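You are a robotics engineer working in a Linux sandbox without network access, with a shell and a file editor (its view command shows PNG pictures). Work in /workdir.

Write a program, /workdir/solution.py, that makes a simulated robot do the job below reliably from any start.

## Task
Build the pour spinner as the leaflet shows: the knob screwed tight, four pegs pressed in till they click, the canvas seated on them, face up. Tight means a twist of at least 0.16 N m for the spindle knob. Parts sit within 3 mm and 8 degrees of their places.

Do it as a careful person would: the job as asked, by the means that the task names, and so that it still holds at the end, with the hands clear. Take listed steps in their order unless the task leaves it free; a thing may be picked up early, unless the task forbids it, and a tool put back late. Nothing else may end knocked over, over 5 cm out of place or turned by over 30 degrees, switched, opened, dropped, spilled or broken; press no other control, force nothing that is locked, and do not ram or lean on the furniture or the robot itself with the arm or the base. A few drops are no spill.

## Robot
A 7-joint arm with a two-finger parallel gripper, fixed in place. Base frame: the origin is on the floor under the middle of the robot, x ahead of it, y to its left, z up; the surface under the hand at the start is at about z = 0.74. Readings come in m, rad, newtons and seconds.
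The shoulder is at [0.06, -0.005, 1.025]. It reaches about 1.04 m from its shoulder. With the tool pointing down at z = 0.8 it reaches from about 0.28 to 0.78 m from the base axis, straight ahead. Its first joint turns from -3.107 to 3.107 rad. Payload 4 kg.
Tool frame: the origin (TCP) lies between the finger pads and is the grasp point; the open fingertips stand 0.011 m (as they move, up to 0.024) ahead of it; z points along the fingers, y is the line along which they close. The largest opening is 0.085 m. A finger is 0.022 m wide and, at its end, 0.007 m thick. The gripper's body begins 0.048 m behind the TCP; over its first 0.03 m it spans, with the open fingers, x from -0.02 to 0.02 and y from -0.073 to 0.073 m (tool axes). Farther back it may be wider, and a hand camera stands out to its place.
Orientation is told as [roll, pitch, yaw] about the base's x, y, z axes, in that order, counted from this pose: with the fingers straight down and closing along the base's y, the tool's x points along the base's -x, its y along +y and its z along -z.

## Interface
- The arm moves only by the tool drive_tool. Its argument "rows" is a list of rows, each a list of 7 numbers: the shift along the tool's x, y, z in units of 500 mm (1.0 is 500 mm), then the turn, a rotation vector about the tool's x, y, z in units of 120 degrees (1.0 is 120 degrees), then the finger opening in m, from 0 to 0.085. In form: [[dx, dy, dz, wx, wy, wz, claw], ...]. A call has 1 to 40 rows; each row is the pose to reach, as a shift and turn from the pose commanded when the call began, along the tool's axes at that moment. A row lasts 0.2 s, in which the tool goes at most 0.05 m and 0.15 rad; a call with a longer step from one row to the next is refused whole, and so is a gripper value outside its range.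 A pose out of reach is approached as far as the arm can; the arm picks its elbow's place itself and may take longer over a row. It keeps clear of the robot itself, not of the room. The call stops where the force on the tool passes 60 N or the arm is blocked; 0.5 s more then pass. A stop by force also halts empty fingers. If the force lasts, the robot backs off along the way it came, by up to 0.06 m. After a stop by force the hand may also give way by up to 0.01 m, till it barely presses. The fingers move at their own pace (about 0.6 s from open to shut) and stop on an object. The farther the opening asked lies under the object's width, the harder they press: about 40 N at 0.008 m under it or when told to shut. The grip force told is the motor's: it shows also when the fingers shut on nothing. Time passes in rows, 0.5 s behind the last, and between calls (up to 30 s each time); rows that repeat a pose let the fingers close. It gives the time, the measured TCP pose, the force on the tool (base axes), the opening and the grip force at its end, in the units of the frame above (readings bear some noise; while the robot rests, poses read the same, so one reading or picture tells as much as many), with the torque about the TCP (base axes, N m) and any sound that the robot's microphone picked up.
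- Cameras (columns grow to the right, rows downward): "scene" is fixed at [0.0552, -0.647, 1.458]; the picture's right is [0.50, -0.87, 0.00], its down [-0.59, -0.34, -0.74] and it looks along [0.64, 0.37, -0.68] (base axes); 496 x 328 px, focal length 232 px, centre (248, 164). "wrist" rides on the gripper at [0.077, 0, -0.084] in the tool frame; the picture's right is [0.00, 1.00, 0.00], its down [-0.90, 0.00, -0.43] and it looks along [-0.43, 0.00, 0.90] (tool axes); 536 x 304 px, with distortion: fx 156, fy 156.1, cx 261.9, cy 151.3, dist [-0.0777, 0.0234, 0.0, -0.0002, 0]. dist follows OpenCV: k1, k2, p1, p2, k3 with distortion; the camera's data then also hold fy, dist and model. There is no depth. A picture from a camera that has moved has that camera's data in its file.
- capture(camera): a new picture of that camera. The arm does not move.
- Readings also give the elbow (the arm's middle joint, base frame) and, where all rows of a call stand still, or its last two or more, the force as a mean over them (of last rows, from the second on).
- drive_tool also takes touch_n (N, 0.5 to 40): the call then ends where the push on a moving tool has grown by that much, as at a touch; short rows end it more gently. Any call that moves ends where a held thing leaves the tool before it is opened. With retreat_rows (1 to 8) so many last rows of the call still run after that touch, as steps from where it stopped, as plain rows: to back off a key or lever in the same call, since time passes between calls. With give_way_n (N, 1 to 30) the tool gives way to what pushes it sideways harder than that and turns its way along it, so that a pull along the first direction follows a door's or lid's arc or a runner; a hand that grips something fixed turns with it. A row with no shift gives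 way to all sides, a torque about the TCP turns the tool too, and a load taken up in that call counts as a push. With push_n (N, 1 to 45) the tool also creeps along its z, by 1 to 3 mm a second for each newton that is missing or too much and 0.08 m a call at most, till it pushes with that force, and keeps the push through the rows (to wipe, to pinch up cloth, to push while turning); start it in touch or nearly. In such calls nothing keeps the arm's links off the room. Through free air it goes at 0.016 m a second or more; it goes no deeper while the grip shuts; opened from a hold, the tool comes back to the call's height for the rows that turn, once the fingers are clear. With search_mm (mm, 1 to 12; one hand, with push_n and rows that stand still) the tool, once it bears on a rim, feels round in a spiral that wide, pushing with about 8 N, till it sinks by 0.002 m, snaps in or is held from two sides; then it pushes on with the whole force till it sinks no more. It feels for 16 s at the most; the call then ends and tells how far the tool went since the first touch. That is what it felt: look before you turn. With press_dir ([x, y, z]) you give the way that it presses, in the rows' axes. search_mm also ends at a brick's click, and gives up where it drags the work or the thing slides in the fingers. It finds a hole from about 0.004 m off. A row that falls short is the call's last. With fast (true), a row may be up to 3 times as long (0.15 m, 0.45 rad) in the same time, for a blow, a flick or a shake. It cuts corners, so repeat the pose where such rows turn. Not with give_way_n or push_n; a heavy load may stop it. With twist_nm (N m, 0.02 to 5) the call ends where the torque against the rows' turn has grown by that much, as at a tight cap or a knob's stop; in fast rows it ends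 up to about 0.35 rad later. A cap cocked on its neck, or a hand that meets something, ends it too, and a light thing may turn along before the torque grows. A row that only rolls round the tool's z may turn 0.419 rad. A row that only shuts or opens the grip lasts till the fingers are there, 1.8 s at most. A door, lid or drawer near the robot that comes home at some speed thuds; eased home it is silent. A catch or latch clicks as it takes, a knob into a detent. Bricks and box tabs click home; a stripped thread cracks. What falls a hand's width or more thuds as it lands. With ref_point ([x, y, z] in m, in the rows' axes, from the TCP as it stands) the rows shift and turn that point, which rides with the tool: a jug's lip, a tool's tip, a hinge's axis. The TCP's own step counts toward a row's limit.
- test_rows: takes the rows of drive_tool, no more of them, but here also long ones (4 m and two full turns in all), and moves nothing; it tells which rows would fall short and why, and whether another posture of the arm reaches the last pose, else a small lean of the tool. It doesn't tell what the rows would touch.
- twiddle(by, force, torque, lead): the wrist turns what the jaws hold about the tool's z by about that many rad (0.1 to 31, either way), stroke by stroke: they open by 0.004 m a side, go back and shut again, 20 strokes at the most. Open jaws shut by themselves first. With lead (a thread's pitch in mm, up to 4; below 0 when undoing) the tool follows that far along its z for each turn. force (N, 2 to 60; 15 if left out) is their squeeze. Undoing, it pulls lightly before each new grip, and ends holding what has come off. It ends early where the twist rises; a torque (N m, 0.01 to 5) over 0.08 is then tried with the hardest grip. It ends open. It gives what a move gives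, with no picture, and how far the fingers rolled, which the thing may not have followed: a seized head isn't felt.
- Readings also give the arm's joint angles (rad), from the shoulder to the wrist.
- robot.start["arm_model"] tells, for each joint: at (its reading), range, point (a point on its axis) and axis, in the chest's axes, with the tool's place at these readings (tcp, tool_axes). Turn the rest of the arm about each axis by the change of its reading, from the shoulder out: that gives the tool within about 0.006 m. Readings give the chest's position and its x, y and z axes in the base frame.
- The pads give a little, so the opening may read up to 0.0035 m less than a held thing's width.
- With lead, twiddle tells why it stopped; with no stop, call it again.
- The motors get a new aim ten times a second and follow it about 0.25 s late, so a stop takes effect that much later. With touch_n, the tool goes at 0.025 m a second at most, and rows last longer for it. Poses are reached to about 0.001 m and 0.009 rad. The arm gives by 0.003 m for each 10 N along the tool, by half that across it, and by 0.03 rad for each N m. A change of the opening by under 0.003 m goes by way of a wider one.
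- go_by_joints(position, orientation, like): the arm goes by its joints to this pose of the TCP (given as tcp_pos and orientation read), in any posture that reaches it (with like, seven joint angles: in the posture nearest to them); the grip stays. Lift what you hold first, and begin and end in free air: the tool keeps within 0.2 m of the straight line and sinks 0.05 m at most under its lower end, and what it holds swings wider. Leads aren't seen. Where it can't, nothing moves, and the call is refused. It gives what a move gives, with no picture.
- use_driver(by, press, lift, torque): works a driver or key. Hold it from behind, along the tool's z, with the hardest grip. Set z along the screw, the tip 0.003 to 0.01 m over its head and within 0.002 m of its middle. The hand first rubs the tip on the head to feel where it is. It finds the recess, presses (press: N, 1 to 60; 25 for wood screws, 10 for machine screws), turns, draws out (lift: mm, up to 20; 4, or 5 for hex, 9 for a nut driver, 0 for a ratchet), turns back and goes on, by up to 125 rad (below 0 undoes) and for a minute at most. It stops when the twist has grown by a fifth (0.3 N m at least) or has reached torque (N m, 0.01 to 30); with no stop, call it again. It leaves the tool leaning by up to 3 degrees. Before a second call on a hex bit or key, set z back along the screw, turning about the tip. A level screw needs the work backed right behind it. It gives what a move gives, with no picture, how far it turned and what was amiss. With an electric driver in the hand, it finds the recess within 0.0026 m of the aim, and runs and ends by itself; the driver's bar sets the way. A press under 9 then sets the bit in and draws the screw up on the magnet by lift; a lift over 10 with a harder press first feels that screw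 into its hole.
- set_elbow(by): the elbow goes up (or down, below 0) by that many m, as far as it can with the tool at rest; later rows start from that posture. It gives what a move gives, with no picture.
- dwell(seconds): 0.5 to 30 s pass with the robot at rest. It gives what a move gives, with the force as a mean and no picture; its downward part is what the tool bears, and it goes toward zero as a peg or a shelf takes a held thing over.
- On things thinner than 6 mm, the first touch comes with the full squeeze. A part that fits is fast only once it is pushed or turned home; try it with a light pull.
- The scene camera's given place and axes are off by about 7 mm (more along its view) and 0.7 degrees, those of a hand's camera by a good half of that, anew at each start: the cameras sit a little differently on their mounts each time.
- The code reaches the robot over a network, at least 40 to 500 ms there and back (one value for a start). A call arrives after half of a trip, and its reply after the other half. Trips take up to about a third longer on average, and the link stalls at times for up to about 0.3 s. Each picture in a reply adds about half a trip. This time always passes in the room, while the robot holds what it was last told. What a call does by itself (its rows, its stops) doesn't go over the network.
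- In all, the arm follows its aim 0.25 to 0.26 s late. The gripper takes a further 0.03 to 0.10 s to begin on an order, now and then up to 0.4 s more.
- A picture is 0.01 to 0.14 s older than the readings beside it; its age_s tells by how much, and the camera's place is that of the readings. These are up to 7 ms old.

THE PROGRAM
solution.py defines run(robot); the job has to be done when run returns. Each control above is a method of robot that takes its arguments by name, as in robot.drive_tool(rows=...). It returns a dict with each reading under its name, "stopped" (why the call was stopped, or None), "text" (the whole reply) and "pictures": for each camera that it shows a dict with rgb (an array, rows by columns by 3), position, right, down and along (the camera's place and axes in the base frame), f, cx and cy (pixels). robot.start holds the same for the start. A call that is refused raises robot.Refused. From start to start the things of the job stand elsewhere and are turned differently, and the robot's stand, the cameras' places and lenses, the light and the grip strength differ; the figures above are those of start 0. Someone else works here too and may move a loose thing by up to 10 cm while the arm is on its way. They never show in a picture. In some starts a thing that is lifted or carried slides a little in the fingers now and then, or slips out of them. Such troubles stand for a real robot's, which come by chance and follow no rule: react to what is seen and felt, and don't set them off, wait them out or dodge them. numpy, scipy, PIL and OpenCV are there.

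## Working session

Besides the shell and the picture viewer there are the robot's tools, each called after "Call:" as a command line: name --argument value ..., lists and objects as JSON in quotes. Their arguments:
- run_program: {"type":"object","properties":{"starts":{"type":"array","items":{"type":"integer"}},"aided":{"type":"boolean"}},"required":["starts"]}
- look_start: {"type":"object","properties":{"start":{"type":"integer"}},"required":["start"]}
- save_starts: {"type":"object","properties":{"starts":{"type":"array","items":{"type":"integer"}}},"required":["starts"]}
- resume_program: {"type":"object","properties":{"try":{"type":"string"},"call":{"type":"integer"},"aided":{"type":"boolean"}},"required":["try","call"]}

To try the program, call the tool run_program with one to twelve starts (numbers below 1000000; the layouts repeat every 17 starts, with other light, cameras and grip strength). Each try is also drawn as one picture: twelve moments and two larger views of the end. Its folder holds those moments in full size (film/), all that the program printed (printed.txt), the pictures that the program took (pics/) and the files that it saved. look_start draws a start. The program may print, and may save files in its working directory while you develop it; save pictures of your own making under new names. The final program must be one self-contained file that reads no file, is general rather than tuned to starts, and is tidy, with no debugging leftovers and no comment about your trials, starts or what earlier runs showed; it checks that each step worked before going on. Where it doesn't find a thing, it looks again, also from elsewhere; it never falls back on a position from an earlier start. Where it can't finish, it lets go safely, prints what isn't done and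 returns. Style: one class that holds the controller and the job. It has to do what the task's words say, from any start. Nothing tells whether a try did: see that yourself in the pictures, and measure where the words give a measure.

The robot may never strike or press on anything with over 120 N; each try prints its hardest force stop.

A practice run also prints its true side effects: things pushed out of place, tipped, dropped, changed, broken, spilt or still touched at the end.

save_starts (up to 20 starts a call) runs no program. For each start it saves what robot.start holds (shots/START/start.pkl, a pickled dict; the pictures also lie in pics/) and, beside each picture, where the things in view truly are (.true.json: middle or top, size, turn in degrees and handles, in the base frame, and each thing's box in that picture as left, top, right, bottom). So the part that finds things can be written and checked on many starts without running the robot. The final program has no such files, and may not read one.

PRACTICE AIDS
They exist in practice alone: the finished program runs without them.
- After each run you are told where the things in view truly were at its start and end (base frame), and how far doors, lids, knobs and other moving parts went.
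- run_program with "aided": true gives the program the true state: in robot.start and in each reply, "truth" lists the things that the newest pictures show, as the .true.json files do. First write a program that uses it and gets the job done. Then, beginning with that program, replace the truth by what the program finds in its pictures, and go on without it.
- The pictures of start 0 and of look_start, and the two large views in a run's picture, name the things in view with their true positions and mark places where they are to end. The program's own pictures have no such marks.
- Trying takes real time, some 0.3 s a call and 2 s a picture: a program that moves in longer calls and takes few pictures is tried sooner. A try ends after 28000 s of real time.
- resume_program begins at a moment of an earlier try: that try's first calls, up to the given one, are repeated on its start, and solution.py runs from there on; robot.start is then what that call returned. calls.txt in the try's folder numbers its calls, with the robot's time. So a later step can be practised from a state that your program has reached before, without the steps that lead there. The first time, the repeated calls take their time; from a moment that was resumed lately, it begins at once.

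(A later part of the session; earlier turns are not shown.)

Call:
run_program --starts '[0]' --aided true

```text
start 0: the program ran to its end; ended at 72 s after 49 calls; force stops 0; side effects: none; picture: runs/003_start0/film.png
truly, at the start (base frame, m): ball bearing middle [0.501, 0.108, 0.745], turned -154.0 degrees; hub disc middle [0.684, -0.111, 0.747], turned -69.0 degrees; brass collar middle [0.331, -0.234, 0.745], turned 91.0 degrees; blue spinner arm middle [0.771, 0.033, 0.747], turned -102.0 degrees; orange spinner arm middle [0.519, -0.042, 0.747], turned 103.0 degrees; square canvas middle [0.719, -0.624, 0.788], turned -89.0 degrees; canvas peg middle [0.486, -0.575, 0.767], turned -162.0 degrees; canvas peg middle [0.371, -0.54, 0.75], turned 111.0 degrees; canvas peg middle [0.388, -0.355, 0.767], turned 135.0 degrees; canvas peg middle [0.451, -0.349, 0.767], turned -141.0 degrees; spindle knob middle [0.654, 0.019, 0.749], turned 99.0 degrees; spinner base middle [0.621, -0.32, 0.785], turned -90.0 degrees
truly, at the end (base frame, m): ball bearing middle [0.501, 0.108, 0.745], turned -154.0 degrees; hub disc middle [0.684, -0.111, 0.747], turned -69.0 degrees; brass collar middle [0.358, -0.307, 0.745], turned 89.0 degrees; orange spinner arm middle [0.519, -0.042, 0.747], turned 103.0 degrees; square canvas middle [0.719, -0.624, 0.788], turned -89.0 degrees; canvas peg middle [0.486, -0.575, 0.767], turned -162.0 degrees; canvas peg middle [0.371, -0.54, 0.75], turned 111.0 degrees; canvas peg middle [0.388, -0.355, 0.767], turned 135.0 degrees; canvas peg middle [0.451, -0.349, 0.767], turned -141.0 degrees; spindle knob middle [0.654, 0.019, 0.749], turned 99.0 degrees; canvas rest middle [0.719, -0.624, 0.76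], turned -89.0 degrees; peg rack middle [0.475, -0.498, 0.748], turned -91.0 degrees; pink squeeze bottle middle [0.916, -0.68, 0.819], turned -90.0 degrees; spinner base middle [0.621, -0.32, 0.785], turned -90.0 degrees; pour spinner leaflet middle [0.874, -0.291, 0.873], turned -91.0 degrees
 0.8406] [-0.003 -0.003 -0.005] F [0.0, 1.2, 0.4] M [-0.03, -0.02, 0.03] w 0.0851 0.0 None t 40.1 []
go [ 0.6341 -0.3204  0.93  ] -> [ 0.6359 -0.3197  0.9284] [-0.002  0.002 -0.005] F [0.5, 0.2, 0.9] M [-0.04, 0.0, 0.0] w 0.0851 0.0 None t 42.3 []
go [ 0.6315 -0.32    0.93  ] -> [ 0.6292 -0.3203  0.9303] [-0.002 -0.502  0.002] F [0.3, -1.6, 0.0] M [0.0, -0.05, 0.04] w 0.0851 0.0 None t 44.6 []
go [ 0.6315 -0.32    0.8058] -> [ 0.6304 -0.3184  0.8048] [-0.002 -0.502  0.002] F [0.0, 0.5, 0.4] M [0.03, 0.01, 0.02] w 0.0851 0.1 None t 46.3 []
go [ 0.6304 -0.3184  0.93  ] -> [ 0.6302 -0.3195  0.9313] [-0.002 -0.499  0.   ] F [-0.8, 0.9, 0.7] M [0.01, 0.0, -0.01] w 0.0851 0.1 None t 47.9 []
go [ 0.4   -0.355  0.93 ] -> [ 0.399  -0.356   0.9314] [ 0.005 -0.005  0.002] F [-0.8, -0.2, -0.3] M [-0.01, -0.03, -0.02] w 0.0851 0.1 None t 49.8 []
go [ 0.4   -0.355  0.8  ] -> [ 0.4027 -0.3558  0.7996] [-0.004  0.005  0.002] F [0.5, -0.3, 0.4] M [0.01, 0.03, 0.0] w 0.0851 0.1 None t 51.5 []
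go [ 0.4027 -0.3558  0.93  ] -> [ 0.4011 -0.3556  0.9291] [-0.005  0.003  0.002] F [0.5, 0.8, -1.7] M [-0.04, -0.01, -0.01] w 0.0851 0.0 None t 53.1 []
go [ 0.4877 -0.5848  0.93  ] -> [ 0.4879 -0.584   0.9288] [-0.002 -0.595 -1.402] F [1.1, -0.2, -0.4] M [0.02, 0.07, -0.01] w 0.0851 0.1 None t 56.2 []
go [ 0.4877 -0.5848  0.7818] -> [ 0.4862 -0.5854  0.7835] [ 0.    -0.598 -1.403] F [0.0, -0.8, 0.3] M [0.01, 0.03, 0.02] w 0.0851 0.1 None t 58.2 []
go [ 0.4862 -0.5854  0.93  ] -> [ 0.4859 -0.5857  0.9287] [ 0.002 -0.598 -1.403] F [0.2, 0.4, -0.6] M [0.03, -0.02, -0.01] w 0.0851 0.1 None t 60.1 []
go [ 0.3753 -0.5512  0.93  ] -> [ 0.3754 -0.5502  0.9286] [ 0.    -0.009 -1.192] F [0.3, 0.5, 0.5] M [-0.02, -0.03, -0.03] w 0.0851 0.1 None t 61.9 []
go [ 0.3753 -0.5512  0.78  ] -> [ 0.3751 -0.5509  0.7802] [ 0.     0.005 -1.204] F [0.2, 0.4, -0.6] M [-0.02, 0.02, -0.01] w 0.0851 0.1 None t 63.8 []
go [ 0.3751 -0.5509  0.93  ] -> [ 0.3747 -0.553   0.93  ] [ 0.     0.003 -1.204] F [0.1, -1.1, -1.5] M [0.04, 0.02, 0.0] w 0.0851 0.1 None t 65.6 []
go [ 0.6297 -0.6146  0.93  ] -> [ 0.633  -0.6127  0.9314] [ 0.002 -0.892 -0.304] F [-0.2, 0.0, -1.0] M [-0.03, -0.01, -0.03] w 0.0851 0.0 None t 68.1 []
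go [ 0.6297 -0.6146  0.8305] -> [ 0.6305 -0.6154  0.8282] [-0.003 -0.906 -0.298] F [0.3, -0.6, 0.3] M [0.0, -0.01, -0.01] w 0.0851 0.1 None t 69.8 []
go [ 0.6305 -0.6154  0.95  ] -> [ 0.6313 -0.6134  0.9519] [-0.004 -0.902 -0.299] F [-0.7, -0.1, -0.7] M [-0.02, 0.02, -0.01] w 0.0851 0.0 None t 71.4 []
```

```bash
cd /workdir; cat > dev/mont.py <<'EOF'
import pickle,cv2,numpy as np,sys,glob
def load(f):
    if f.endswith('.pkl'): return np.ascontiguousarray(pickle.load(open(f,'rb'))['rgb'][:,:,::-1])
    return cv2.imread(f)
def mont(files,out,crop=None,scale=2,cols=3,gain=1.0):
    ims=[]
    for f in files:
        im=load(f) if isinstance(f,str) else f
        if crop: x,y,w,h=crop; im=im[y:y+h,x:x+w]
        im=cv2.resize(im,None,fx=scale,fy=scale,interpolation=cv2.INTER_CUBIC)
        im=np.clip(im*gain,0,255).astype(np.uint8)
        if isinstance(f,str): cv2.putText(im,f.split('/')[-1][:-4],(4,14),0,0.5,(0,255,0),1)
        ims.append(im)
    H=max(i.shape[0] for i in ims);W=max(i.shape[1] for i in ims)
    ims=[cv2.copyMakeBorder(i,0,H-i.shape[0],0,W-i.shape[1],0) for i in ims]
    while len(ims)%cols: ims.append(ims[0]*0)
    cv2.imwrite(out,np.vstack([np.hstack(ims[i:i+cols]) for i in range(0,len(ims),cols)]))
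EOF
python3 -c "
import sys;sys.path.insert(0,'dev')
from mont import *
d='runs/003_start0/'
mont([d+n+'.pkl' for n in 'bearing knob hub collar spindle spindle2 peg peg2 lying'.split()],'v/a.png',(197,70,130,130),4,3,1.3)
mont([d+n+'.pkl' for n in 'orange blue canvas lying'.split()],'v/b.png',None,1.5,2,1.3)
"
```

```text
(no output)
```

View /workdir/v/a.png

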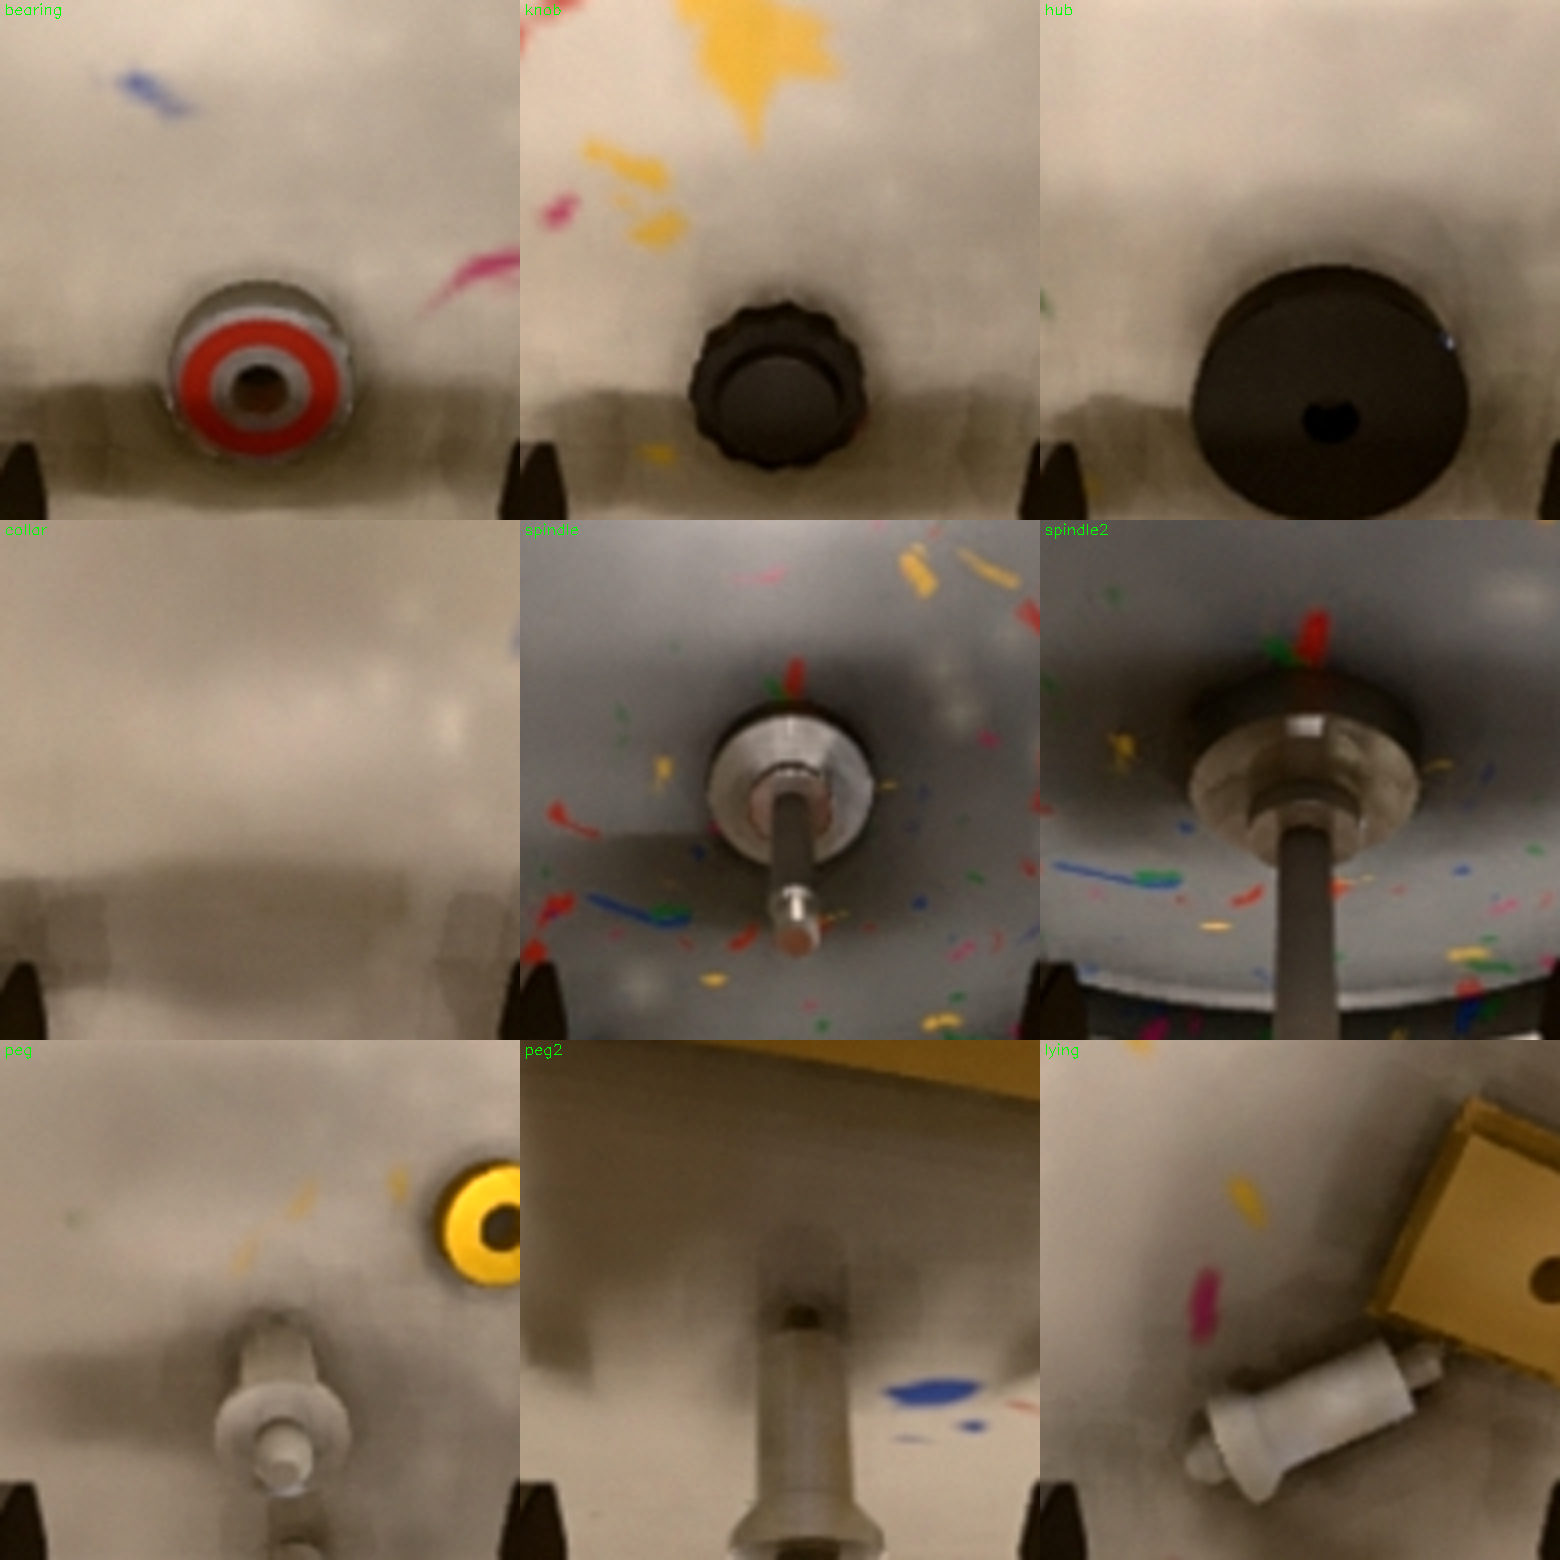

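View /workdir/v/b.png

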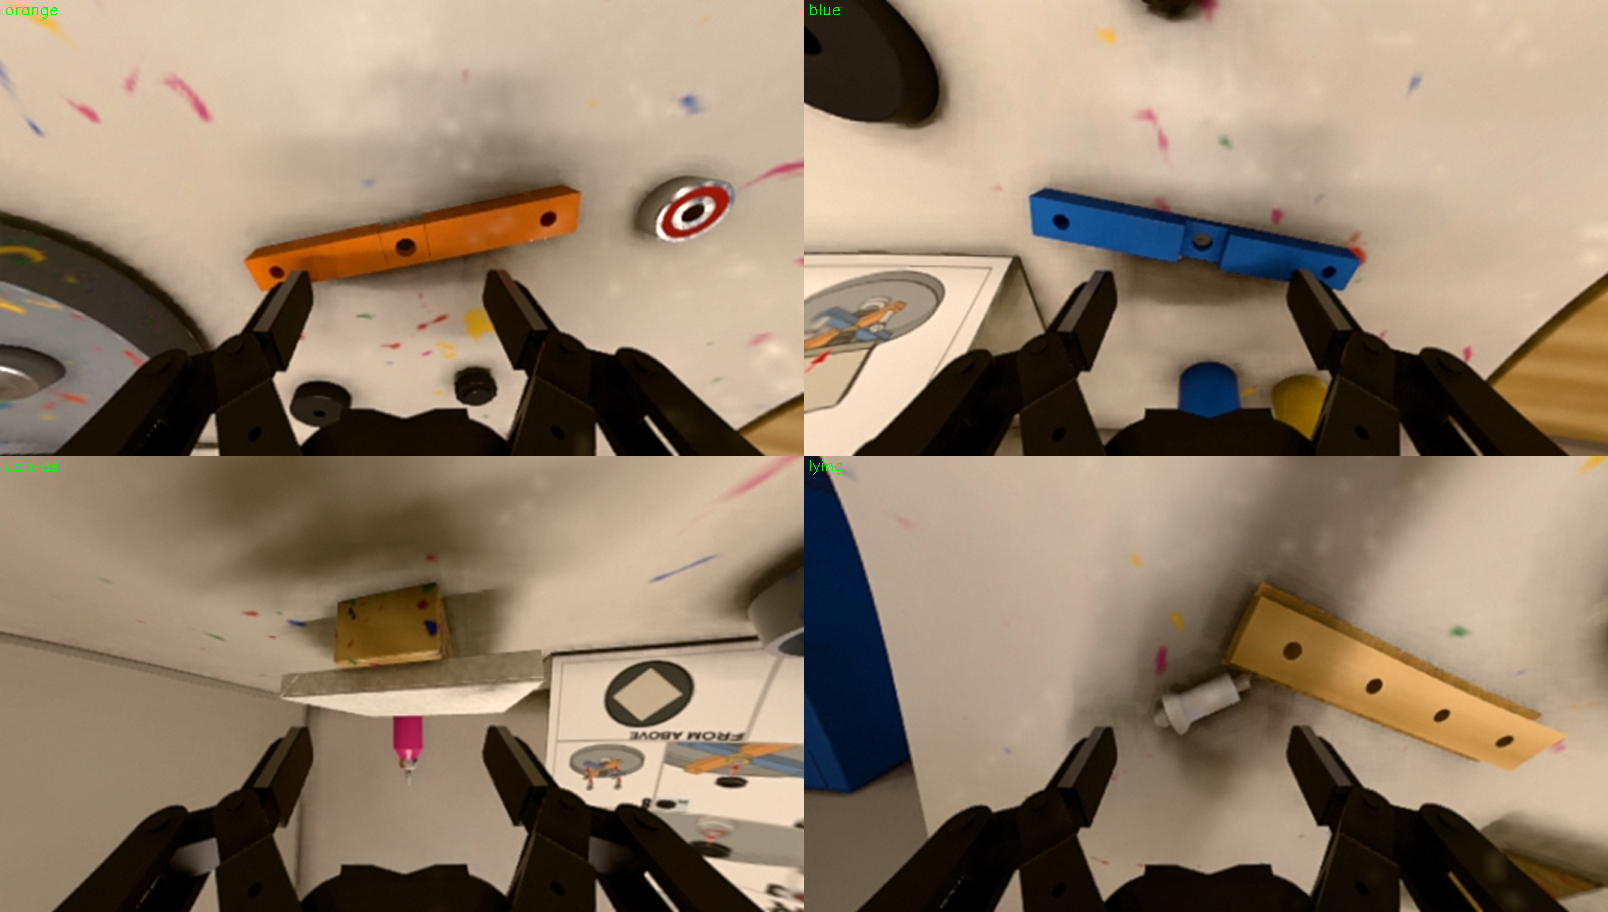

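```bash
cd /workdir; cat > dev/base.py <<'EOF'
import numpy as np, cv2, pickle, time
from scipy.spatial.transform import Rotation as Rot
np.set_printoptions(precision=4, suppress=True, linewidth=200)
R0 = np.diag([-1.0, 1.0, -1.0])
def rot(roll=0, pitch=0, yaw=0):
    return Rot.from_euler('xyz', [roll, pitch, yaw]).as_matrix() @ R0
def rv(R): return Rot.from_matrix(R).as_rotvec()
class B:
    def __init__(s, robot):
        s.r = robot; s.take(robot.start); s.claw = 0.085
        s.pc, s.Rc = s.p.copy(), s.R.copy()
    def take(s, rep):
        s.rep = rep
        if 'tcp_pos' in rep:
            s.p = np.array(rep['tcp_pos']); s.R = rot(*rep['orientation']); s.q=np.array(rep['joint angles'])
        return rep
    def sync(s):
        s.pc, s.Rc = s.p.copy(), s.R.copy()
    def rows(s, pts, step=0.045, ang=0.14):
        rows = []; p0, R0_ = s.pc, s.Rc
        lp, lR = p0, R0_
        for p, R, c in pts:
            p = np.asarray(p, float)
            w = rv(lR.T @ R)
            n = max(1, int(np.ceil(max(np.linalg.norm(p - lp) / step, np.linalg.norm(w) / ang))))
            for i in range(1, n + 1):
                q = lp + (p - lp) * i / n; Q = lR @ Rot.from_rotvec(w * i / n).as_matrix()
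                rows.append([*(R0_.T @ (q - p0) / 0.5), *(rv(R0_.T @ Q) / np.radians(120)), c])
            lp, lR = p, R
        return [[float(v) for v in r] for r in rows]
    def show(s, tag):
        rep=s.rep
        print(tag, 'cmd',s.pc, 'err mm', np.round((s.p-s.pc)*1000,1), 'mrad', np.round(rv(s.R@s.Rc.T)*1000), 'F', rep['ft_force'], 'M', rep['moment'], 'w', rep['grip_width'], rep['gripper_force'], 'q7',s.q[6], rep['stopped'], 't', rep['time_s'], {k:v for k,v in rep.items() if k not in ('tcp_pos','orientation','ft_force','moment','grip_width','gripper_force','stopped','time_s','text','pictures','truth','joint angles','elbow','chest position','chest axes',"joints allow a turn about the tool's z of")} or '')
    def go(s, p=None, R=None, claw=None, step=0.045, hold=0, **kw):
        if claw is not None: s.claw = claw
        R = s.Rc if R is None else R
        p = s.pc if p is None else np.array(p,float)
        rows = s.rows([(p, R, s.claw)], step)
        rows += [rows[-1]] * hold
        rep = s.take(s.r.drive_tool(rows=rows, **kw))
        s.pc, s.Rc = p, R
        s.show('go')
        if rep['stopped'] or np.linalg.norm(s.p-s.pc)>0.008 or 'push_n' in kw:
            print('   TEXT', [l for l in rep['text'].split('\n') if l.split(':')[0] not in ('time_s','ft_force','moment','grip_width','gripper_force','joint angles','elbow','chest position','chest axes')]); s.sync()
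        return rep
    def snap(s, name, cam='wrist'):
        rep = s.r.capture(camera=cam)
        pic = dict(rep['pictures'][cam]); pic['tcp']=s.p; pic['R']=s.R; pic['truth']=rep.get('truth'); pic['width']=s.rep.get('grip_width'); pic['q']=s.q
        pickle.dump(pic, open(f'{name}.pkl', 'wb'))
        s.truth=rep.get('truth')
        return pic
EOF
cat dev/base.py > solution.py; cat >> solution.py <<'EOF'
def run(robot):
    b = B(robot)
    sg = -1 if b.q[6]<0 else 1
    b.go([0.55,-0.15,0.95], rot())
    for i,(y,p,r) in enumerate([(0,0,0),(0.8,0,0),(1.6,0,0),(2.4,0,0),(3.14,0,0),(3.14,0.45,0),(3.14,0,0.35),(3.14,0,-0.35),(3.9,0.3,0),(3.14,0.2,0)]):
        b.go([0.55+0.02*np.sin(i*2),-0.15+0.04*np.cos(i*3),0.93+0.03*np.cos(i)], rot(r,p,y*-sg))
        b.snap(f'c{i}')
    print(b.r.capture(camera='wrist').keys())
    b.go([0.62,-0.32,0.9],rot(0,0,np.pi))
    b.take(robot.dwell(seconds=1)); b.show('dwell')
    tgt=b.pc.copy()
    for i in range(4):
        b.go(b.pc+tgt-b.p)
        print(b.p-tgt)
    for d in [[0.0005,0,0]]*4+[[0,0.0005,0]]*4+[[0,0,-0.001]]*3+[[0,0,-0.01]]*3+[[0.01,0,0],[0,0.01,0],[-0.01,0,0],[0,-0.01,0]]:
        b.go(b.pc+d)
    b.go(hold=4)
    for w in [0.06,0.04,0.02,0.0]:
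        b.go(claw=w); b.snap(f'w{int(w*1000)}')
EOF
```

```text
(no output)
```

Call:
run_program --starts '[0,2]' --aided true

```text
start 0: the program ran to its end; ended at 54 s after 55 calls; force stops 0; side effects: none; picture: runs/004_start0/film.png
truly, at the start (base frame, m): ball bearing middle [0.501, 0.108, 0.745], turned -154.0 degrees; hub disc middle [0.684, -0.111, 0.747], turned -69.0 degrees; brass collar middle [0.331, -0.234, 0.745], turned 91.0 degrees; blue spinner arm middle [0.771, 0.033, 0.747], turned -102.0 degrees; orange spinner arm middle [0.519, -0.042, 0.747], turned 103.0 degrees; square canvas middle [0.719, -0.624, 0.788], turned -89.0 degrees; canvas peg middle [0.486, -0.575, 0.767], turned -162.0 degrees; canvas peg middle [0.371, -0.54, 0.75], turned 111.0 degrees; canvas peg middle [0.388, -0.355, 0.767], turned 135.0 degrees; canvas peg middle [0.451, -0.349, 0.767], turned -141.0 degrees; spindle knob middle [0.654, 0.019, 0.749], turned 99.0 degrees; spinner base middle [0.621, -0.32, 0.785], turned -90.0 degrees
truly, at the end (base frame, m): ball bearing middle [0.501, 0.108, 0.745], turned -154.0 degrees; hub disc middle [0.684, -0.111, 0.747], turned -69.0 degrees; brass collar middle [0.331, -0.234, 0.745], turned 91.0 degrees; blue spinner arm middle [0.771, 0.033, 0.747], turned -102.0 degrees; orange spinner arm middle [0.519, -0.042, 0.747], turned 103.0 degrees; square canvas middle [0.719, -0.624, 0.788], turned -89.0 degrees; canvas peg middle [0.486, -0.575, 0.767], turned -162.0 degrees; canvas peg middle [0.371, -0.54, 0.75], turned 111.0 degrees; canvas peg middle [0.388, -0.355, 0.767], turned 135.0 degrees; canvas peg middle [0.451, -0.349, 0.767], turned -141.0 degrees; spindle knob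 middle [0.654, 0.019, 0.749], turned 99.0 degrees; spinner base middle [0.621, -0.32, 0.785], turned -90.0 degrees; pour spinner leaflet middle [0.874, -0.291, 0.873], turned -91.0 degrees; peg rack middle [0.475, -0.498, 0.748], turned -91.0 degrees; canvas rest middle [0.719, -0.624, 0.76], turned -89.0 degrees
4, 0.0, 0.0] w 0.0851 0.0 q7 0.412 None t 37.0 
go cmd [ 0.6221 -0.3182  0.8998] err mm [-0.7 -0.3  0.3] mrad [ 2. -0. -1.] F [-0.7, 0.9, 0.5] M [0.01, -0.07, 0.0] w 0.0851 0.0 q7 0.412 None t 38.0 
go cmd [ 0.6221 -0.3182  0.8988] err mm [-0.6 -0.4  0.2] mrad [ 2. -0. -1.] F [-0.2, 0.2, 0.0] M [0.0, 0.02, 0.01] w 0.0851 0.1 q7 0.41 None t 38.9 
go cmd [ 0.6221 -0.3182  0.8978] err mm [-0.5 -0.3  0.3] mrad [ 2. -0. -1.] F [0.3, 0.6, -0.8] M [0.02, 0.01, -0.01] w 0.0851 0.2 q7 0.41 None t 39.8 
go cmd [ 0.6221 -0.3182  0.8878] err mm [-0.2 -0.4 -0.7] mrad [ 2. -0. -1.] F [0.6, -0.2, 0.0] M [0.03, 0.01, -0.02] w 0.0851 0.1 q7 0.408 None t 40.7 
go cmd [ 0.6221 -0.3182  0.8778] err mm [0.6 0.1 0.4] mrad [ 0.  0. -1.] F [-0.2, -0.9, 1.3] M [-0.04, -0.03, -0.01] w 0.0851 0.1 q7 0.407 None t 41.6 
go cmd [ 0.6221 -0.3182  0.8678] err mm [0.9 0.1 0.1] mrad [ 2. -0. -1.] F [-0.5, -0.6, -0.4] M [-0.02, -0.02, -0.01] w 0.0851 0.0 q7 0.391 None t 42.5 
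go cmd [ 0.6321 -0.3182  0.8678] err mm [ 0.3 -0.2 -0.2] mrad [ 2. -0. -2.] F [0.2, 0.3, -0.1] M [0.03, 0.03, -0.02] w 0.0851 0.0 q7 0.391 None t 43.4 
go cmd [ 0.6321 -0.3082  0.8678] err mm [-0.7 -0.3 -0.8] mrad [ 0.  0. -1.] F [-0.9, -0.6, 0.0] M [-0.04, -0.04, -0.03] w 0.0851 0.3 q7 0.374 None t 44.4 
go cmd [ 0.6221 -0.3082  0.8678] err mm [-0.5  0.7 -1.4] mrad [ 2. -2. -1.] F [-0.5, -0.5, -0.3] M [0.0, 0.0, -0.01] w 0.0851 0.2 q7 0.374 None t 45.3 
go cmd [ 0.6221 -0.3182  0.8678] err mm [-0.6  0.  -1. ] mrad [ 2. -0. -1.] F [0.8, -0.2, -0.5] M [0.01, 0.04, 0.02] w 0.0851 0.1 q7 0.393 None t 46.2 
go cmd [ 0.6221 -0.3182  0.8678] err mm [-0.6  0.1 -0.9] mrad [ 2. -0. -1.] F [-0.2, 0.5, 0.1] M [0.0, -0.03, 0.01] w 0.0851 0.1 q7 0.393 None t 47.9 {'mean force': [0.11, 0.17, -0.05]}
go cmd [ 0.6221 -0.3182  0.8678] err mm [-0.6  0.1 -0.9] mrad [ 2. -0. -1.] F [0.8, 0.4, -0.9] M [0.04, -0.01, 0.03] w 0.0599 0.1 q7 0.393 None t 49.2 {'mean force': [-0.28, 0.15, 0.02]}
go cmd [ 0.6221 -0.3182  0.8678] err mm [-0.6  0.1 -0.9] mrad [ 2. -0. -1.] F [-0.6, 0.8, -0.5] M [-0.02, -0.02, -0.01] w 0.04 0.1 q7 0.393 None t 50.6 {'mean force': [-0.07, 0.16, -0.05]}
go cmd [ 0.6221 -0.3182  0.8678] err mm [-0.6  0.1 -0.9] mrad [ 2. -0. -1.] F [0.4, -0.4, 0.3] M [0.01, 0.0, -0.03] w 0.0198 0.1 q7 0.393 None t 52.1 {'mean force': [0.2, 0.06, 0.15]}
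go cmd [ 0.6221 -0.3182  0.8678] err mm [-0.6  0.1 -0.9] mrad [ 2. -0. -1.] F [0.0, -0.6, -0.4] M [0.0, 0.02, 0.01] w 0.0001 29.8 q7 0.393 None t 53.5 {'mean force': [0.07, -0.03, 0.23]}

start 2: the program ran to its end; ended at 49 s after 55 calls; force stops 0; side effects: none; picture: runs/004_start2/film.png
truly, at the start (base frame, m): ball bearing middle [0.65, -0.036, 0.745], turned -69.0 degrees; hub disc middle [0.49, -0.119, 0.747], turned 169.0 degrees; brass collar middle [0.774, -0.036, 0.745], turned -5.0 degrees; blue spinner arm middle [0.626, -0.121, 0.747], turned 24.0 degrees; orange spinner arm middle [0.709, 0.178, 0.747], turned -119.0 degrees; square canvas middle [0.596, -0.685, 0.788], turned -103.0 degrees; canvas peg middle [0.715, -0.558, 0.767], turned -69.0 degrees; canvas peg middle [0.438, -0.473, 0.767], turned 22.0 degrees; canvas peg middle [0.431, -0.289, 0.767], turned -28.0 degrees; canvas peg middle [0.479, -0.553, 0.767], turned -116.0 degrees; spindle knob middle [0.5, -0.032, 0.749], turned 26.0 degrees; spout ring middle [0.622, 0.513, 0.753], turned -65.0 degrees
truly, at the end (base frame, m): ball bearing middle [0.65, -0.036, 0.745], turned -69.0 degrees; hub disc middle [0.49, -0.119, 0.747], turned 169.0 degrees; brass collar middle [0.774, -0.036, 0.745], turned -5.0 degrees; blue spinner arm middle [0.626, -0.121, 0.747], turned 24.0 degrees; orange spinner arm middle [0.709, 0.178, 0.747], turned -119.0 degrees; square canvas middle [0.596, -0.685, 0.788], turned -103.0 degrees; canvas peg middle [0.715, -0.558, 0.767], turned -69.0 degrees; canvas peg middle [0.438, -0.473, 0.767], turned 22.0 degrees; canvas peg middle [0.431, -0.289, 0.767], turned -28.0 degrees; canvas peg middle [0.479, -0.553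, 0.767], turned -116.0 degrees; spindle knob middle [0.5, -0.032, 0.749], turned 26.0 degrees; spinner base middle [0.671, -0.32, 0.785], turned -90.0 degrees; peg rack middle [0.656, -0.51, 0.748], turned -90.0 degrees; pour spinner leaflet middle [0.936, -0.333, 0.873], turned -90.0 degrees; canvas rest middle [0.596, -0.685, 0.76], turned -103.0 degrees
.7, -0.6, -0.6] M [0.01, 0.03, 0.02] w 0.085 0.0 q7 0.565 None t 34.1 
go cmd [ 0.6218 -0.3187  0.8983] err mm [-0.3 -1.1  0.5] mrad [-2. -3. -2.] F [-0.3, 0.0, 1.0] M [0.03, 0.0, -0.01] w 0.085 0.0 q7 0.565 None t 34.9 
go cmd [ 0.6218 -0.3187  0.8973] err mm [-0.3 -0.9  0.6] mrad [-2. -3. -2.] F [0.0, 0.0, 0.4] M [-0.01, -0.04, -0.02] w 0.085 0.1 q7 0.565 None t 35.7 
go cmd [ 0.6218 -0.3187  0.8963] err mm [-0.6 -0.9  0.3] mrad [-2. -3. -2.] F [-0.2, 0.2, -0.5] M [0.0, 0.0, -0.02] w 0.085 0.0 q7 0.565 None t 36.5 
go cmd [ 0.6218 -0.3187  0.8863] err mm [-0.6 -0.7 -0.1] mrad [-2. -3. -2.] F [0.6, 0.0, 0.0] M [0.01, -0.01, 0.03] w 0.085 0.1 q7 0.567 None t 37.3 
go cmd [ 0.6218 -0.3187  0.8763] err mm [-0.4  0.1  0.4] mrad [-2. -3. -2.] F [0.4, -0.6, 0.8] M [-0.03, 0.0, 0.01] w 0.085 0.0 q7 0.565 None t 38.1 
go cmd [ 0.6218 -0.3187  0.8663] err mm [ 0.4 -0.2  0.3] mrad [-2. -3. -2.] F [0.5, 0.6, -0.5] M [-0.02, 0.0, -0.01] w 0.085 0.0 q7 0.567 None t 38.9 
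go cmd [ 0.6318 -0.3187  0.8663] err mm [1.  0.6 0.4] mrad [-2. -2. -2.] F [0.1, -0.3, -0.5] M [-0.01, 0.01, 0.01] w 0.085 0.1 q7 0.555 None t 39.7 
go cmd [ 0.6318 -0.3087  0.8663] err mm [1.4 0.  0.9] mrad [-2. -3. -2.] F [-0.4, -0.4, 0.3] M [0.01, 0.01, 0.03] w 0.085 0.0 q7 0.543 None t 40.5 
go cmd [ 0.6218 -0.3087  0.8663] err mm [0.5 0.5 0.5] mrad [-2. -3. -2.] F [1.2, -0.2, 0.1] M [0.04, 0.0, -0.01] w 0.085 0.1 q7 0.553 None t 41.4 
go cmd [ 0.6218 -0.3187  0.8663] err mm [ 0.7 -0.6 -0.5] mrad [ 0. -3.  0.] F [0.6, 0.5, 0.2] M [-0.04, -0.02, -0.01] w 0.085 0.1 q7 0.567 None t 42.2 
go cmd [ 0.6218 -0.3187  0.8663] err mm [ 0.7 -0.4 -0.2] mrad [-2. -3. -2.] F [-0.4, 0.3, 0.0] M [0.02, 0.02, 0.0] w 0.085 0.1 q7 0.565 None t 43.8 {'mean force': [0.07, -0.02, -0.13]}
go cmd [ 0.6218 -0.3187  0.8663] err mm [ 0.7 -0.4 -0.2] mrad [-2. -3. -2.] F [-0.2, -0.1, 0.0] M [-0.01, -0.03, -0.01] w 0.06 0.1 q7 0.565 None t 44.9 {'mean force': [0.01, -0.04, -0.11]}
go cmd [ 0.6218 -0.3187  0.8663] err mm [ 0.7 -0.4 -0.2] mrad [-2. -3. -2.] F [-0.6, -0.6, -0.2] M [-0.01, -0.02, 0.0] w 0.04 0.0 q7 0.565 None t 46.0 {'mean force': [0.14, 0.13, 0.23]}
go cmd [ 0.6218 -0.3187  0.8663] err mm [ 0.7 -0.4 -0.2] mrad [-2. -3. -2.] F [0.3, 0.7, -0.3] M [0.0, -0.02, 0.0] w 0.0201 0.1 q7 0.565 None t 47.2 {'mean force': [0.24, -0.29, 0.13]}
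go cmd [ 0.6218 -0.3187  0.8663] err mm [ 0.7 -0.4 -0.2] mrad [-2. -3. -2.] F [0.3, 0.1, -0.5] M [0.02, -0.02, 0.02] w 0.0 21.2 q7 0.565 None t 48.4 {'mean force': [-0.26, 0.15, 0.03]}
```

```bash
cd /workdir; ls runs; cat runs/004_start0/printed.txt | cut -c1-220
```

```text
002_start0
003_start0
004_start0
004_start2
go cmd [ 0.55 -0.15  0.95] err mm [ 0.9 -0.6  1.6] mrad [ 2.  3. -2.] F [0.0, -0.9, -0.2] M [-0.01, 0.0, -0.03] w 0.0851 0.0 q7 -2.667 None t 1.5 
go cmd [ 0.55 -0.11  0.96] err mm [ 0.4  0.8 -0.1] mrad [-2.  0. -2.] F [-0.6, 1.0, -0.1] M [0.0, -0.03, 0.02] w 0.0851 0.0 q7 -2.751 None t 2.4 
go cmd [ 0.5682 -0.1896  0.9462] err mm [ 0.3  0.2 -1.5] mrad [-1.  1.  7.] F [0.5, -0.8, -0.2] M [0.03, -0.01, -0.03] w 0.0851 0.0 q7 -1.901 None t 4.6 
go cmd [ 0.5349 -0.1116  0.9175] err mm [ 1.   0.9 -0.1] mrad [-3. -0. -1.] F [-0.5, 0.2, 0.0] M [0.01, 0.01, 0.0] w 0.0851 0.0 q7 -1.328 None t 6.8 
go cmd [ 0.5444 -0.1864  0.9003] err mm [ 0.8  0.8 -0.4] mrad [ 1. -1.  2.] F [-0.6, 0.2, -0.2] M [0.0, 0.02, 0.02] w 0.0851 0.0 q7 -0.496 None t 9.1 
go cmd [ 0.5698 -0.1162  0.9104] err mm [-0.2  1.   0.2] mrad [-3.  0. -0.] F [-0.2, 0.4, 0.3] M [-0.01, -0.01, -0.01] w 0.0851 0.0 q7 0.005 None t 11.3 
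go cmd [ 0.5391 -0.1804  0.9385] err mm [-0.2  0.1  0.7] mrad [-3.  1. -2.] F [-0.5, -0.4, 0.2] M [-0.01, -0.01, -0.02] w 0.0851 0.1 q7 0.325 None t 13.3 
go cmd [ 0.5393 -0.1236  0.9588] err mm [ 0.5 -0.3 -0.1] mrad [-1. -2. -0.] F [0.7, 0.4, -0.4] M [0.01, 0.01, 0.01] w 0.0851 0.1 q7 -0.26 None t 15.4 
go cmd [ 0.5698 -0.1719  0.9526] err mm [ 0.1  0.9 -0.5] mrad [ 1. -4. -2.] F [-0.4, 0.4, 0.5] M [-0.05, 0.03, 0.02] w 0.0851 0.2 q7 0.347 None t 17.5 
go cmd [ 0.5442 -0.133   0.9256] err mm [0.3 0.9 0.5] mrad [ 1. -1.  2.] F [0.8, -0.7, 0.3] M [-0.01, -0.01, 0.0] w 0.0851 0.1 q7 0.96 None t 19.7 
go cmd [ 0.535  -0.1617  0.9027] err mm [0.8 1.3 0.1] mrad [ 5.  3. -1.] F [0.0, 1.2, -0.4] M [-0.01, 0.01, 0.0] w 0.0851 0.1 q7 0.204 None t 21.9 
dict_keys(['stopped', 'text', 'taken', 'truth', 'pictures'])
go cmd [ 0.62 -0.32  0.9 ] err mm [1.  0.1 0.1] mrad [5. 2. 0.] F [0.0, -0.4, 0.1] M [0.02, 0.02, 0.0] w 0.0851 0.1 q7 0.415 None t 24.1 
dwell cmd [ 0.62 -0.32  0.9 ] err mm [0.9 0.6 0.2] mrad [ 2. -0. -1.] F [-0.3, 0.1, -0.3] M [-0.02, -0.01, -0.02] w 0.0851 0.1 q7 0.412 None t 25.9 {'mean force': [-0.15, 0.07, -0.06]}
go cmd [ 0.6191 -0.3206  0.8998] err mm [ 0.3  0.5 -0.2] mrad [ 2. -0. -1.] F [-0.5, -0.2, -0.4] M [0.03, 0.0, 0.04] w 0.0851 0.0 q7 0.414 None t 26.8 
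[-0.0006 -0.0001 -0.0004]
go cmd [ 0.6197 -0.3205  0.9002] err mm [-0.2  0.5 -0.4] mrad [ 2. -0. -1.] F [0.4, -0.8, -0.3] M [0.0, -0.02, -0.02] w 0.0851 0.0 q7 0.414 None t 27.7 
[-0.0005  0.     -0.0002]
go cmd [ 0.6202 -0.3205  0.9004] err mm [-0.1  0.2 -0.8] mrad [ 2. -0. -1.] F [0.6, 0.2, -0.4] M [0.01, 0.01, 0.0] w 0.0851 0.1 q7 0.414 None t 28.6 
[ 0.0001 -0.0003 -0.0004]
go cmd [ 0.6201 -0.3202  0.9008] err mm [-0.3  0.6  0.6] mrad [ 2. -0. -1.] F [0.1, 0.3, -0.9] M [0.04, -0.02, -0.04] w 0.0851 0.1 q7 0.414 None t 29.5 
[-0.0002  0.0004  0.0014]
go cmd [ 0.6206 -0.3202  0.9008] err mm [0.6 0.  0.4] mrad [ 2. -0. -1.] F [-0.5, -0.5, -0.4] M [0.0, 0.06, 0.01] w 0.0851 0.1 q7 0.414 None t 30.4 
go cmd [ 0.6211 -0.3202  0.9008] err mm [0.  0.1 0.3] mrad [ 2. -0. -1.] F [0.5, 0.3, -0.4] M [0.01, 0.04, 0.01] w 0.0851 0.0 q7 0.414 None t 31.3 
go cmd [ 0.6216 -0.3202  0.9008] err mm [-0.5  0.3 -0.7] mrad [ 2. -0. -1.] F [-0.2, 0.3, -0.3] M [0.0, 0.03, 0.02] w 0.0851 0.0 q7 0.414 None t 32.3 
go cmd [ 0.6221 -0.3202  0.9008] err mm [ 0.7 -0.2 -0.6] mrad [ 2. -0. -1.] F [-0.2, 0.1, 0.7] M [-0.01, -0.01, 0.02] w 0.0851 0.2 q7 0.414 None t 33.4 
go cmd [ 0.6221 -0.3197  0.9008] err mm [ 0.6 -0.7 -0.7] mrad [ 2. -0. -1.] F [-0.4, -0.4, 0.4] M [0.02, -0.01, 0.0] w 0.0851 0.2 q7 0.414 None t 34.3 
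go cmd [ 0.6221 -0.3192  0.9008] err mm [-0.1 -0.1 -0.5] mrad [ 2. -0. -1.] F [0.0, -0.7, -0.6] M [0.03, 0.01, -0.01] w 0.0851 0.0 q7 0.412 None t 35.2 
go cmd [ 0.6221 -0.3187  0.9008] err mm [ 0.  -0.7 -0.4] mrad [ 2. -0. -1.] F [0.1, -0.1, -0.4] M [0.0, -0.01, 0.03] w 0.0851 0.1 q7 0.412 None t 36.1 
go cmd [ 0.6221 -0.3182  0.9008] err mm [-0.7 -0.2  0.5] mrad [ 2. -0. -1.] F [0.5, 0.2, 0.9] M [-0.04, 0.0, 0.0] w 0.0851 0.0 q7 0.412 None t 37.0 
go cmd [ 0.6221 -0.3182  0.8998] err mm [-0.7 -0.3  0.3] mrad [ 2. -0. -1.] F [-0.7, 0.9, 0.5] M [0.01, -0.07, 0.0] w 0.0851 0.0 q7 0.412 None t 38.0 
go cmd [ 0.6221 -0.3182  0.8988] err mm [-0.6 -0.4  0.2] mrad [ 2. -0. -1.] F [-0.2, 0.2, 0.0] M [0.0, 0.02, 0.01] w 0.0851 0.1 q7 0.41 None t 38.9 
go cmd [ 0.6221 -0.3182  0.8978] err mm [-0.5 -0.3  0.3] mrad [ 2. -0. -1.] F [0.3, 0.6, -0.8] M [0.02, 0.01, -0.01] w 0.0851 0.2 q7 0.41 None t 39.8 
go cmd [ 0.6221 -0.3182  0.8878] err mm [-0.2 -0.4 -0.7] mrad [ 2. -0. -1.] F [0.6, -0.2, 0.0] M [0.03, 0.01, -0.02] w 0.0851 0.1 q7 0.408 None t 40.7 
go cmd [ 0.6221 -0.3182  0.8778] err mm [0.6 0.1 0.4] mrad [ 0.  0. -1.] F [-0.2, -0.9, 1.3] M [-0.04, -0.03, -0.01] w 0.0851 0.1 q7 0.407 None t 41.6 
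go cmd [ 0.6221 -0.3182  0.8678] err mm [0.9 0.1 0.1] mrad [ 2. -0. -1.] F [-0.5, -0.6, -0.4] M [-0.02, -0.02, -0.01] w 0.0851 0.0 q7 0.391 None t 42.5 
go cmd [ 0.6321 -0.3182  0.8678] err mm [ 0.3 -0.2 -0.2] mrad [ 2. -0. -2.] F [0.2, 0.3, -0.1] M [0.03, 0.03, -0.02] w 0.0851 0.0 q7 0.391 None t 43.4 
go cmd [ 0.6321 -0.3082  0.8678] err mm [-0.7 -0.3 -0.8] mrad [ 0.  0. -1.] F [-0.9, -0.6, 0.0] M [-0.04, -0.04, -0.03] w 0.0851 0.3 q7 0.374 None t 44.4 
go cmd [ 0.6221 -0.3082  0.8678] err mm [-0.5  0.7 -1.4] mrad [ 2. -2. -1.] F [-0.5, -0.5, -0.3] M [0.0, 0.0, -0.01] w 0.0851 0.2 q7 0.374 None t 45.3 
go cmd [ 0.6221 -0.3182  0.8678] err mm [-0.6  0.  -1. ] mrad [ 2. -0. -1.] F [0.8, -0.2, -0.5] M [0.01, 0.04, 0.02] w 0.0851 0.1 q7 0.393 None t 46.2 
go cmd [ 0.6221 -0.3182  0.8678] err mm [-0.6  0.1 -0.9] mrad [ 2. -0. -1.] F [-0.2, 0.5, 0.1] M [0.0, -0.03, 0.01] w 0.0851 0.1 q7 0.393 None t 47.9 {'mean force': [0.11, 0.17, -0.05]}
go cmd [ 0.6221 -0.3182  0.8678] err mm [-0.6  0.1 -0.9] mrad [ 2. -0. -1.] F [0.8, 0.4, -0.9] M [0.04, -0.01, 0.03] w 0.0599 0.1 q7 0.393 None t 49.2 {'mean force': [-0.28, 0.15, 0.02]}
go cmd [ 0.6221 -0.3182  0.8678] err mm [-0.6  0.1 -0.9] mrad [ 2. -0. -1.] F [-0.6, 0.8, -0.5] M [-0.02, -0.02, -0.01] w 0.04 0.1 q7 0.393 None t 50.6 {'mean force': [-0.07, 0.16, -0.05]}
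go cmd [ 0.6221 -0.3182  0.8678] err mm [-0.6  0.1 -0.9] mrad [ 2. -0. -1.] F [0.4, -0.4, 0.3] M [0.01, 0.0, -0.03] w 0.0198 0.1 q7 0.393 None t 52.1 {'mean force': [0.2, 0.06, 0.15]}
go cmd [ 0.6221 -0.3182  0.8678] err mm [-0.6  0.1 -0.9] mrad [ 2. -0. -1.] F [0.0, -0.6, -0.4] M [0.0, 0.02, 0.01] w 0.0001 29.8 q7 0.393 None t 53.5 {'mean force': [0.07, -0.03, 0.23]}
```

```bash
cd /workdir; cat > dev/cam.py <<'EOF'
import numpy as np, cv2, pickle
from scipy.spatial.transform import Rotation as Rot
np.set_printoptions(precision=4, suppress=True, linewidth=200)
class V:
    def __init__(s,pic):
        if isinstance(pic,str): pic=pickle.load(open(pic,'rb'))
        s.pic=pic; s.rgb=pic['rgb']; s.c=np.array(pic['position'],float)
        A=np.array([pic['right'],pic['down'],pic['along']]).T
        u,_,vt=np.linalg.svd(A); s.A=u@vt
        s.f=np.array([pic['f'],pic.get('fy',pic['f'])]); s.pp=np.array([pic['cx'],pic['cy']]); s.dist=np.array(pic.get('dist',np.zeros(5)))
    def proj(s,P):
        q=(np.asarray(P,float)-s.c)@s.A
        z=np.maximum(q[...,2],1e-4); x=q[...,0]/z;y=q[...,1]/z
        k1,k2,p1,p2,k3=s.dist; r2=x*x+y*y; g=1+r2*(k1+r2*(k2+r2*k3))
        return np.stack([x*g+2*p1*x*y+p2*(r2+2*x*x), y*g+p1*(r2+2*y*y)+2*p2*x*y],-1)*s.f+s.pp
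    def ray(s,uv):
        K=np.array([[s.f[0],0,s.pp[0]],[0,s.f[1],s.pp[1]],[0,0,1]])
        n=cv2.undistortPointsIter(np.asarray(uv,float).reshape(-1,1,2),K,s.dist,None,None,(3,30,1e-9)).reshape(-1,2)
        return np.c_[n,np.ones(len(n))]@s.A.T
    def hit(s,uv,z):
        r=s.ray(uv); return s.c+r*((z-s.c[2])/r[:,2])[:,None]
    def ortho(s,x0,x1,y0,y1,z,res=0.001):
        X,Y=np.meshgrid(np.arange(x0,x1,res),np.arange(y0,y1,res),indexing='ij')
        uv=s.proj(np.stack([X,Y,np.full_like(X,z)],-1)).astype(np.float32)
        return cv2.remap(s.rgb,uv[...,0],uv[...,1],cv2.INTER_CUBIC)
EOF
python3 -c "
import sys;sys.path.insert(0,'dev')
from mont import *; from cam import *
d='runs/004_start0/'
for i in range(10):
    v=V(d+f'c{i}.pkl'); R=v.pic['R']; print(R.T@(v.c-v.pic['tcp'])*1000, (R.T@v.A)[:,2],(R.T@v.A)[:,0])
mont([V(d+f'c{i}.pkl').ortho(0.3,0.85,-0.45,0.15,0.74,0.0015)[:,:,::-1].copy() for i in [0,1,2,3,4,5,6,8]],'v/a.png',None,1,4,1.3)
mont([d+f'w{i}.pkl' for i in [60,40,20,0]],'v/b.png',None,1.3,2,1.5)
"
```

```text
[ 76.7008   0.1754 -85.6005] [-0.43    0.0019  0.9028] [ 0.0017  1.     -0.0013]
[ 76.3964   0.9396 -86.3474] [-0.4301 -0.0026  0.9028] [-0.0028  1.      0.0015]
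[ 77.0211  -1.1358 -86.0693] [-0.4298  0.0015  0.9029] [ 0.0022  1.     -0.0006]
[ 76.5906  -0.1985 -84.9998] [-0.431   0.0007  0.9023] [-0.0017  1.     -0.0016]
[ 76.6996  -0.0654 -85.6006] [-0.43   -0.0017  0.9028] [-0.0019  1.      0.001 ]
[ 76.7015  -0.1256 -85.7019] [-0.431  -0.0008  0.9024] [0.0004 1.     0.0011]
[ 77.1139  -0.3691 -86.0174] [-0.4324 -0.0003  0.9017] [0.0009 1.     0.0008]
[ 76.9245  -0.0522 -84.8483] [-0.4321 -0.0009  0.9018] [-0.0017  1.      0.0001]
[ 77.1757   0.0038 -85.3063] [-0.4309 -0.0018  0.9024] [-0.0019  1.      0.0012]
[ 77.0408  -0.2391 -85.576 ] [-0.4304  0.0018  0.9026] [ 0.0013  1.     -0.0014]
```

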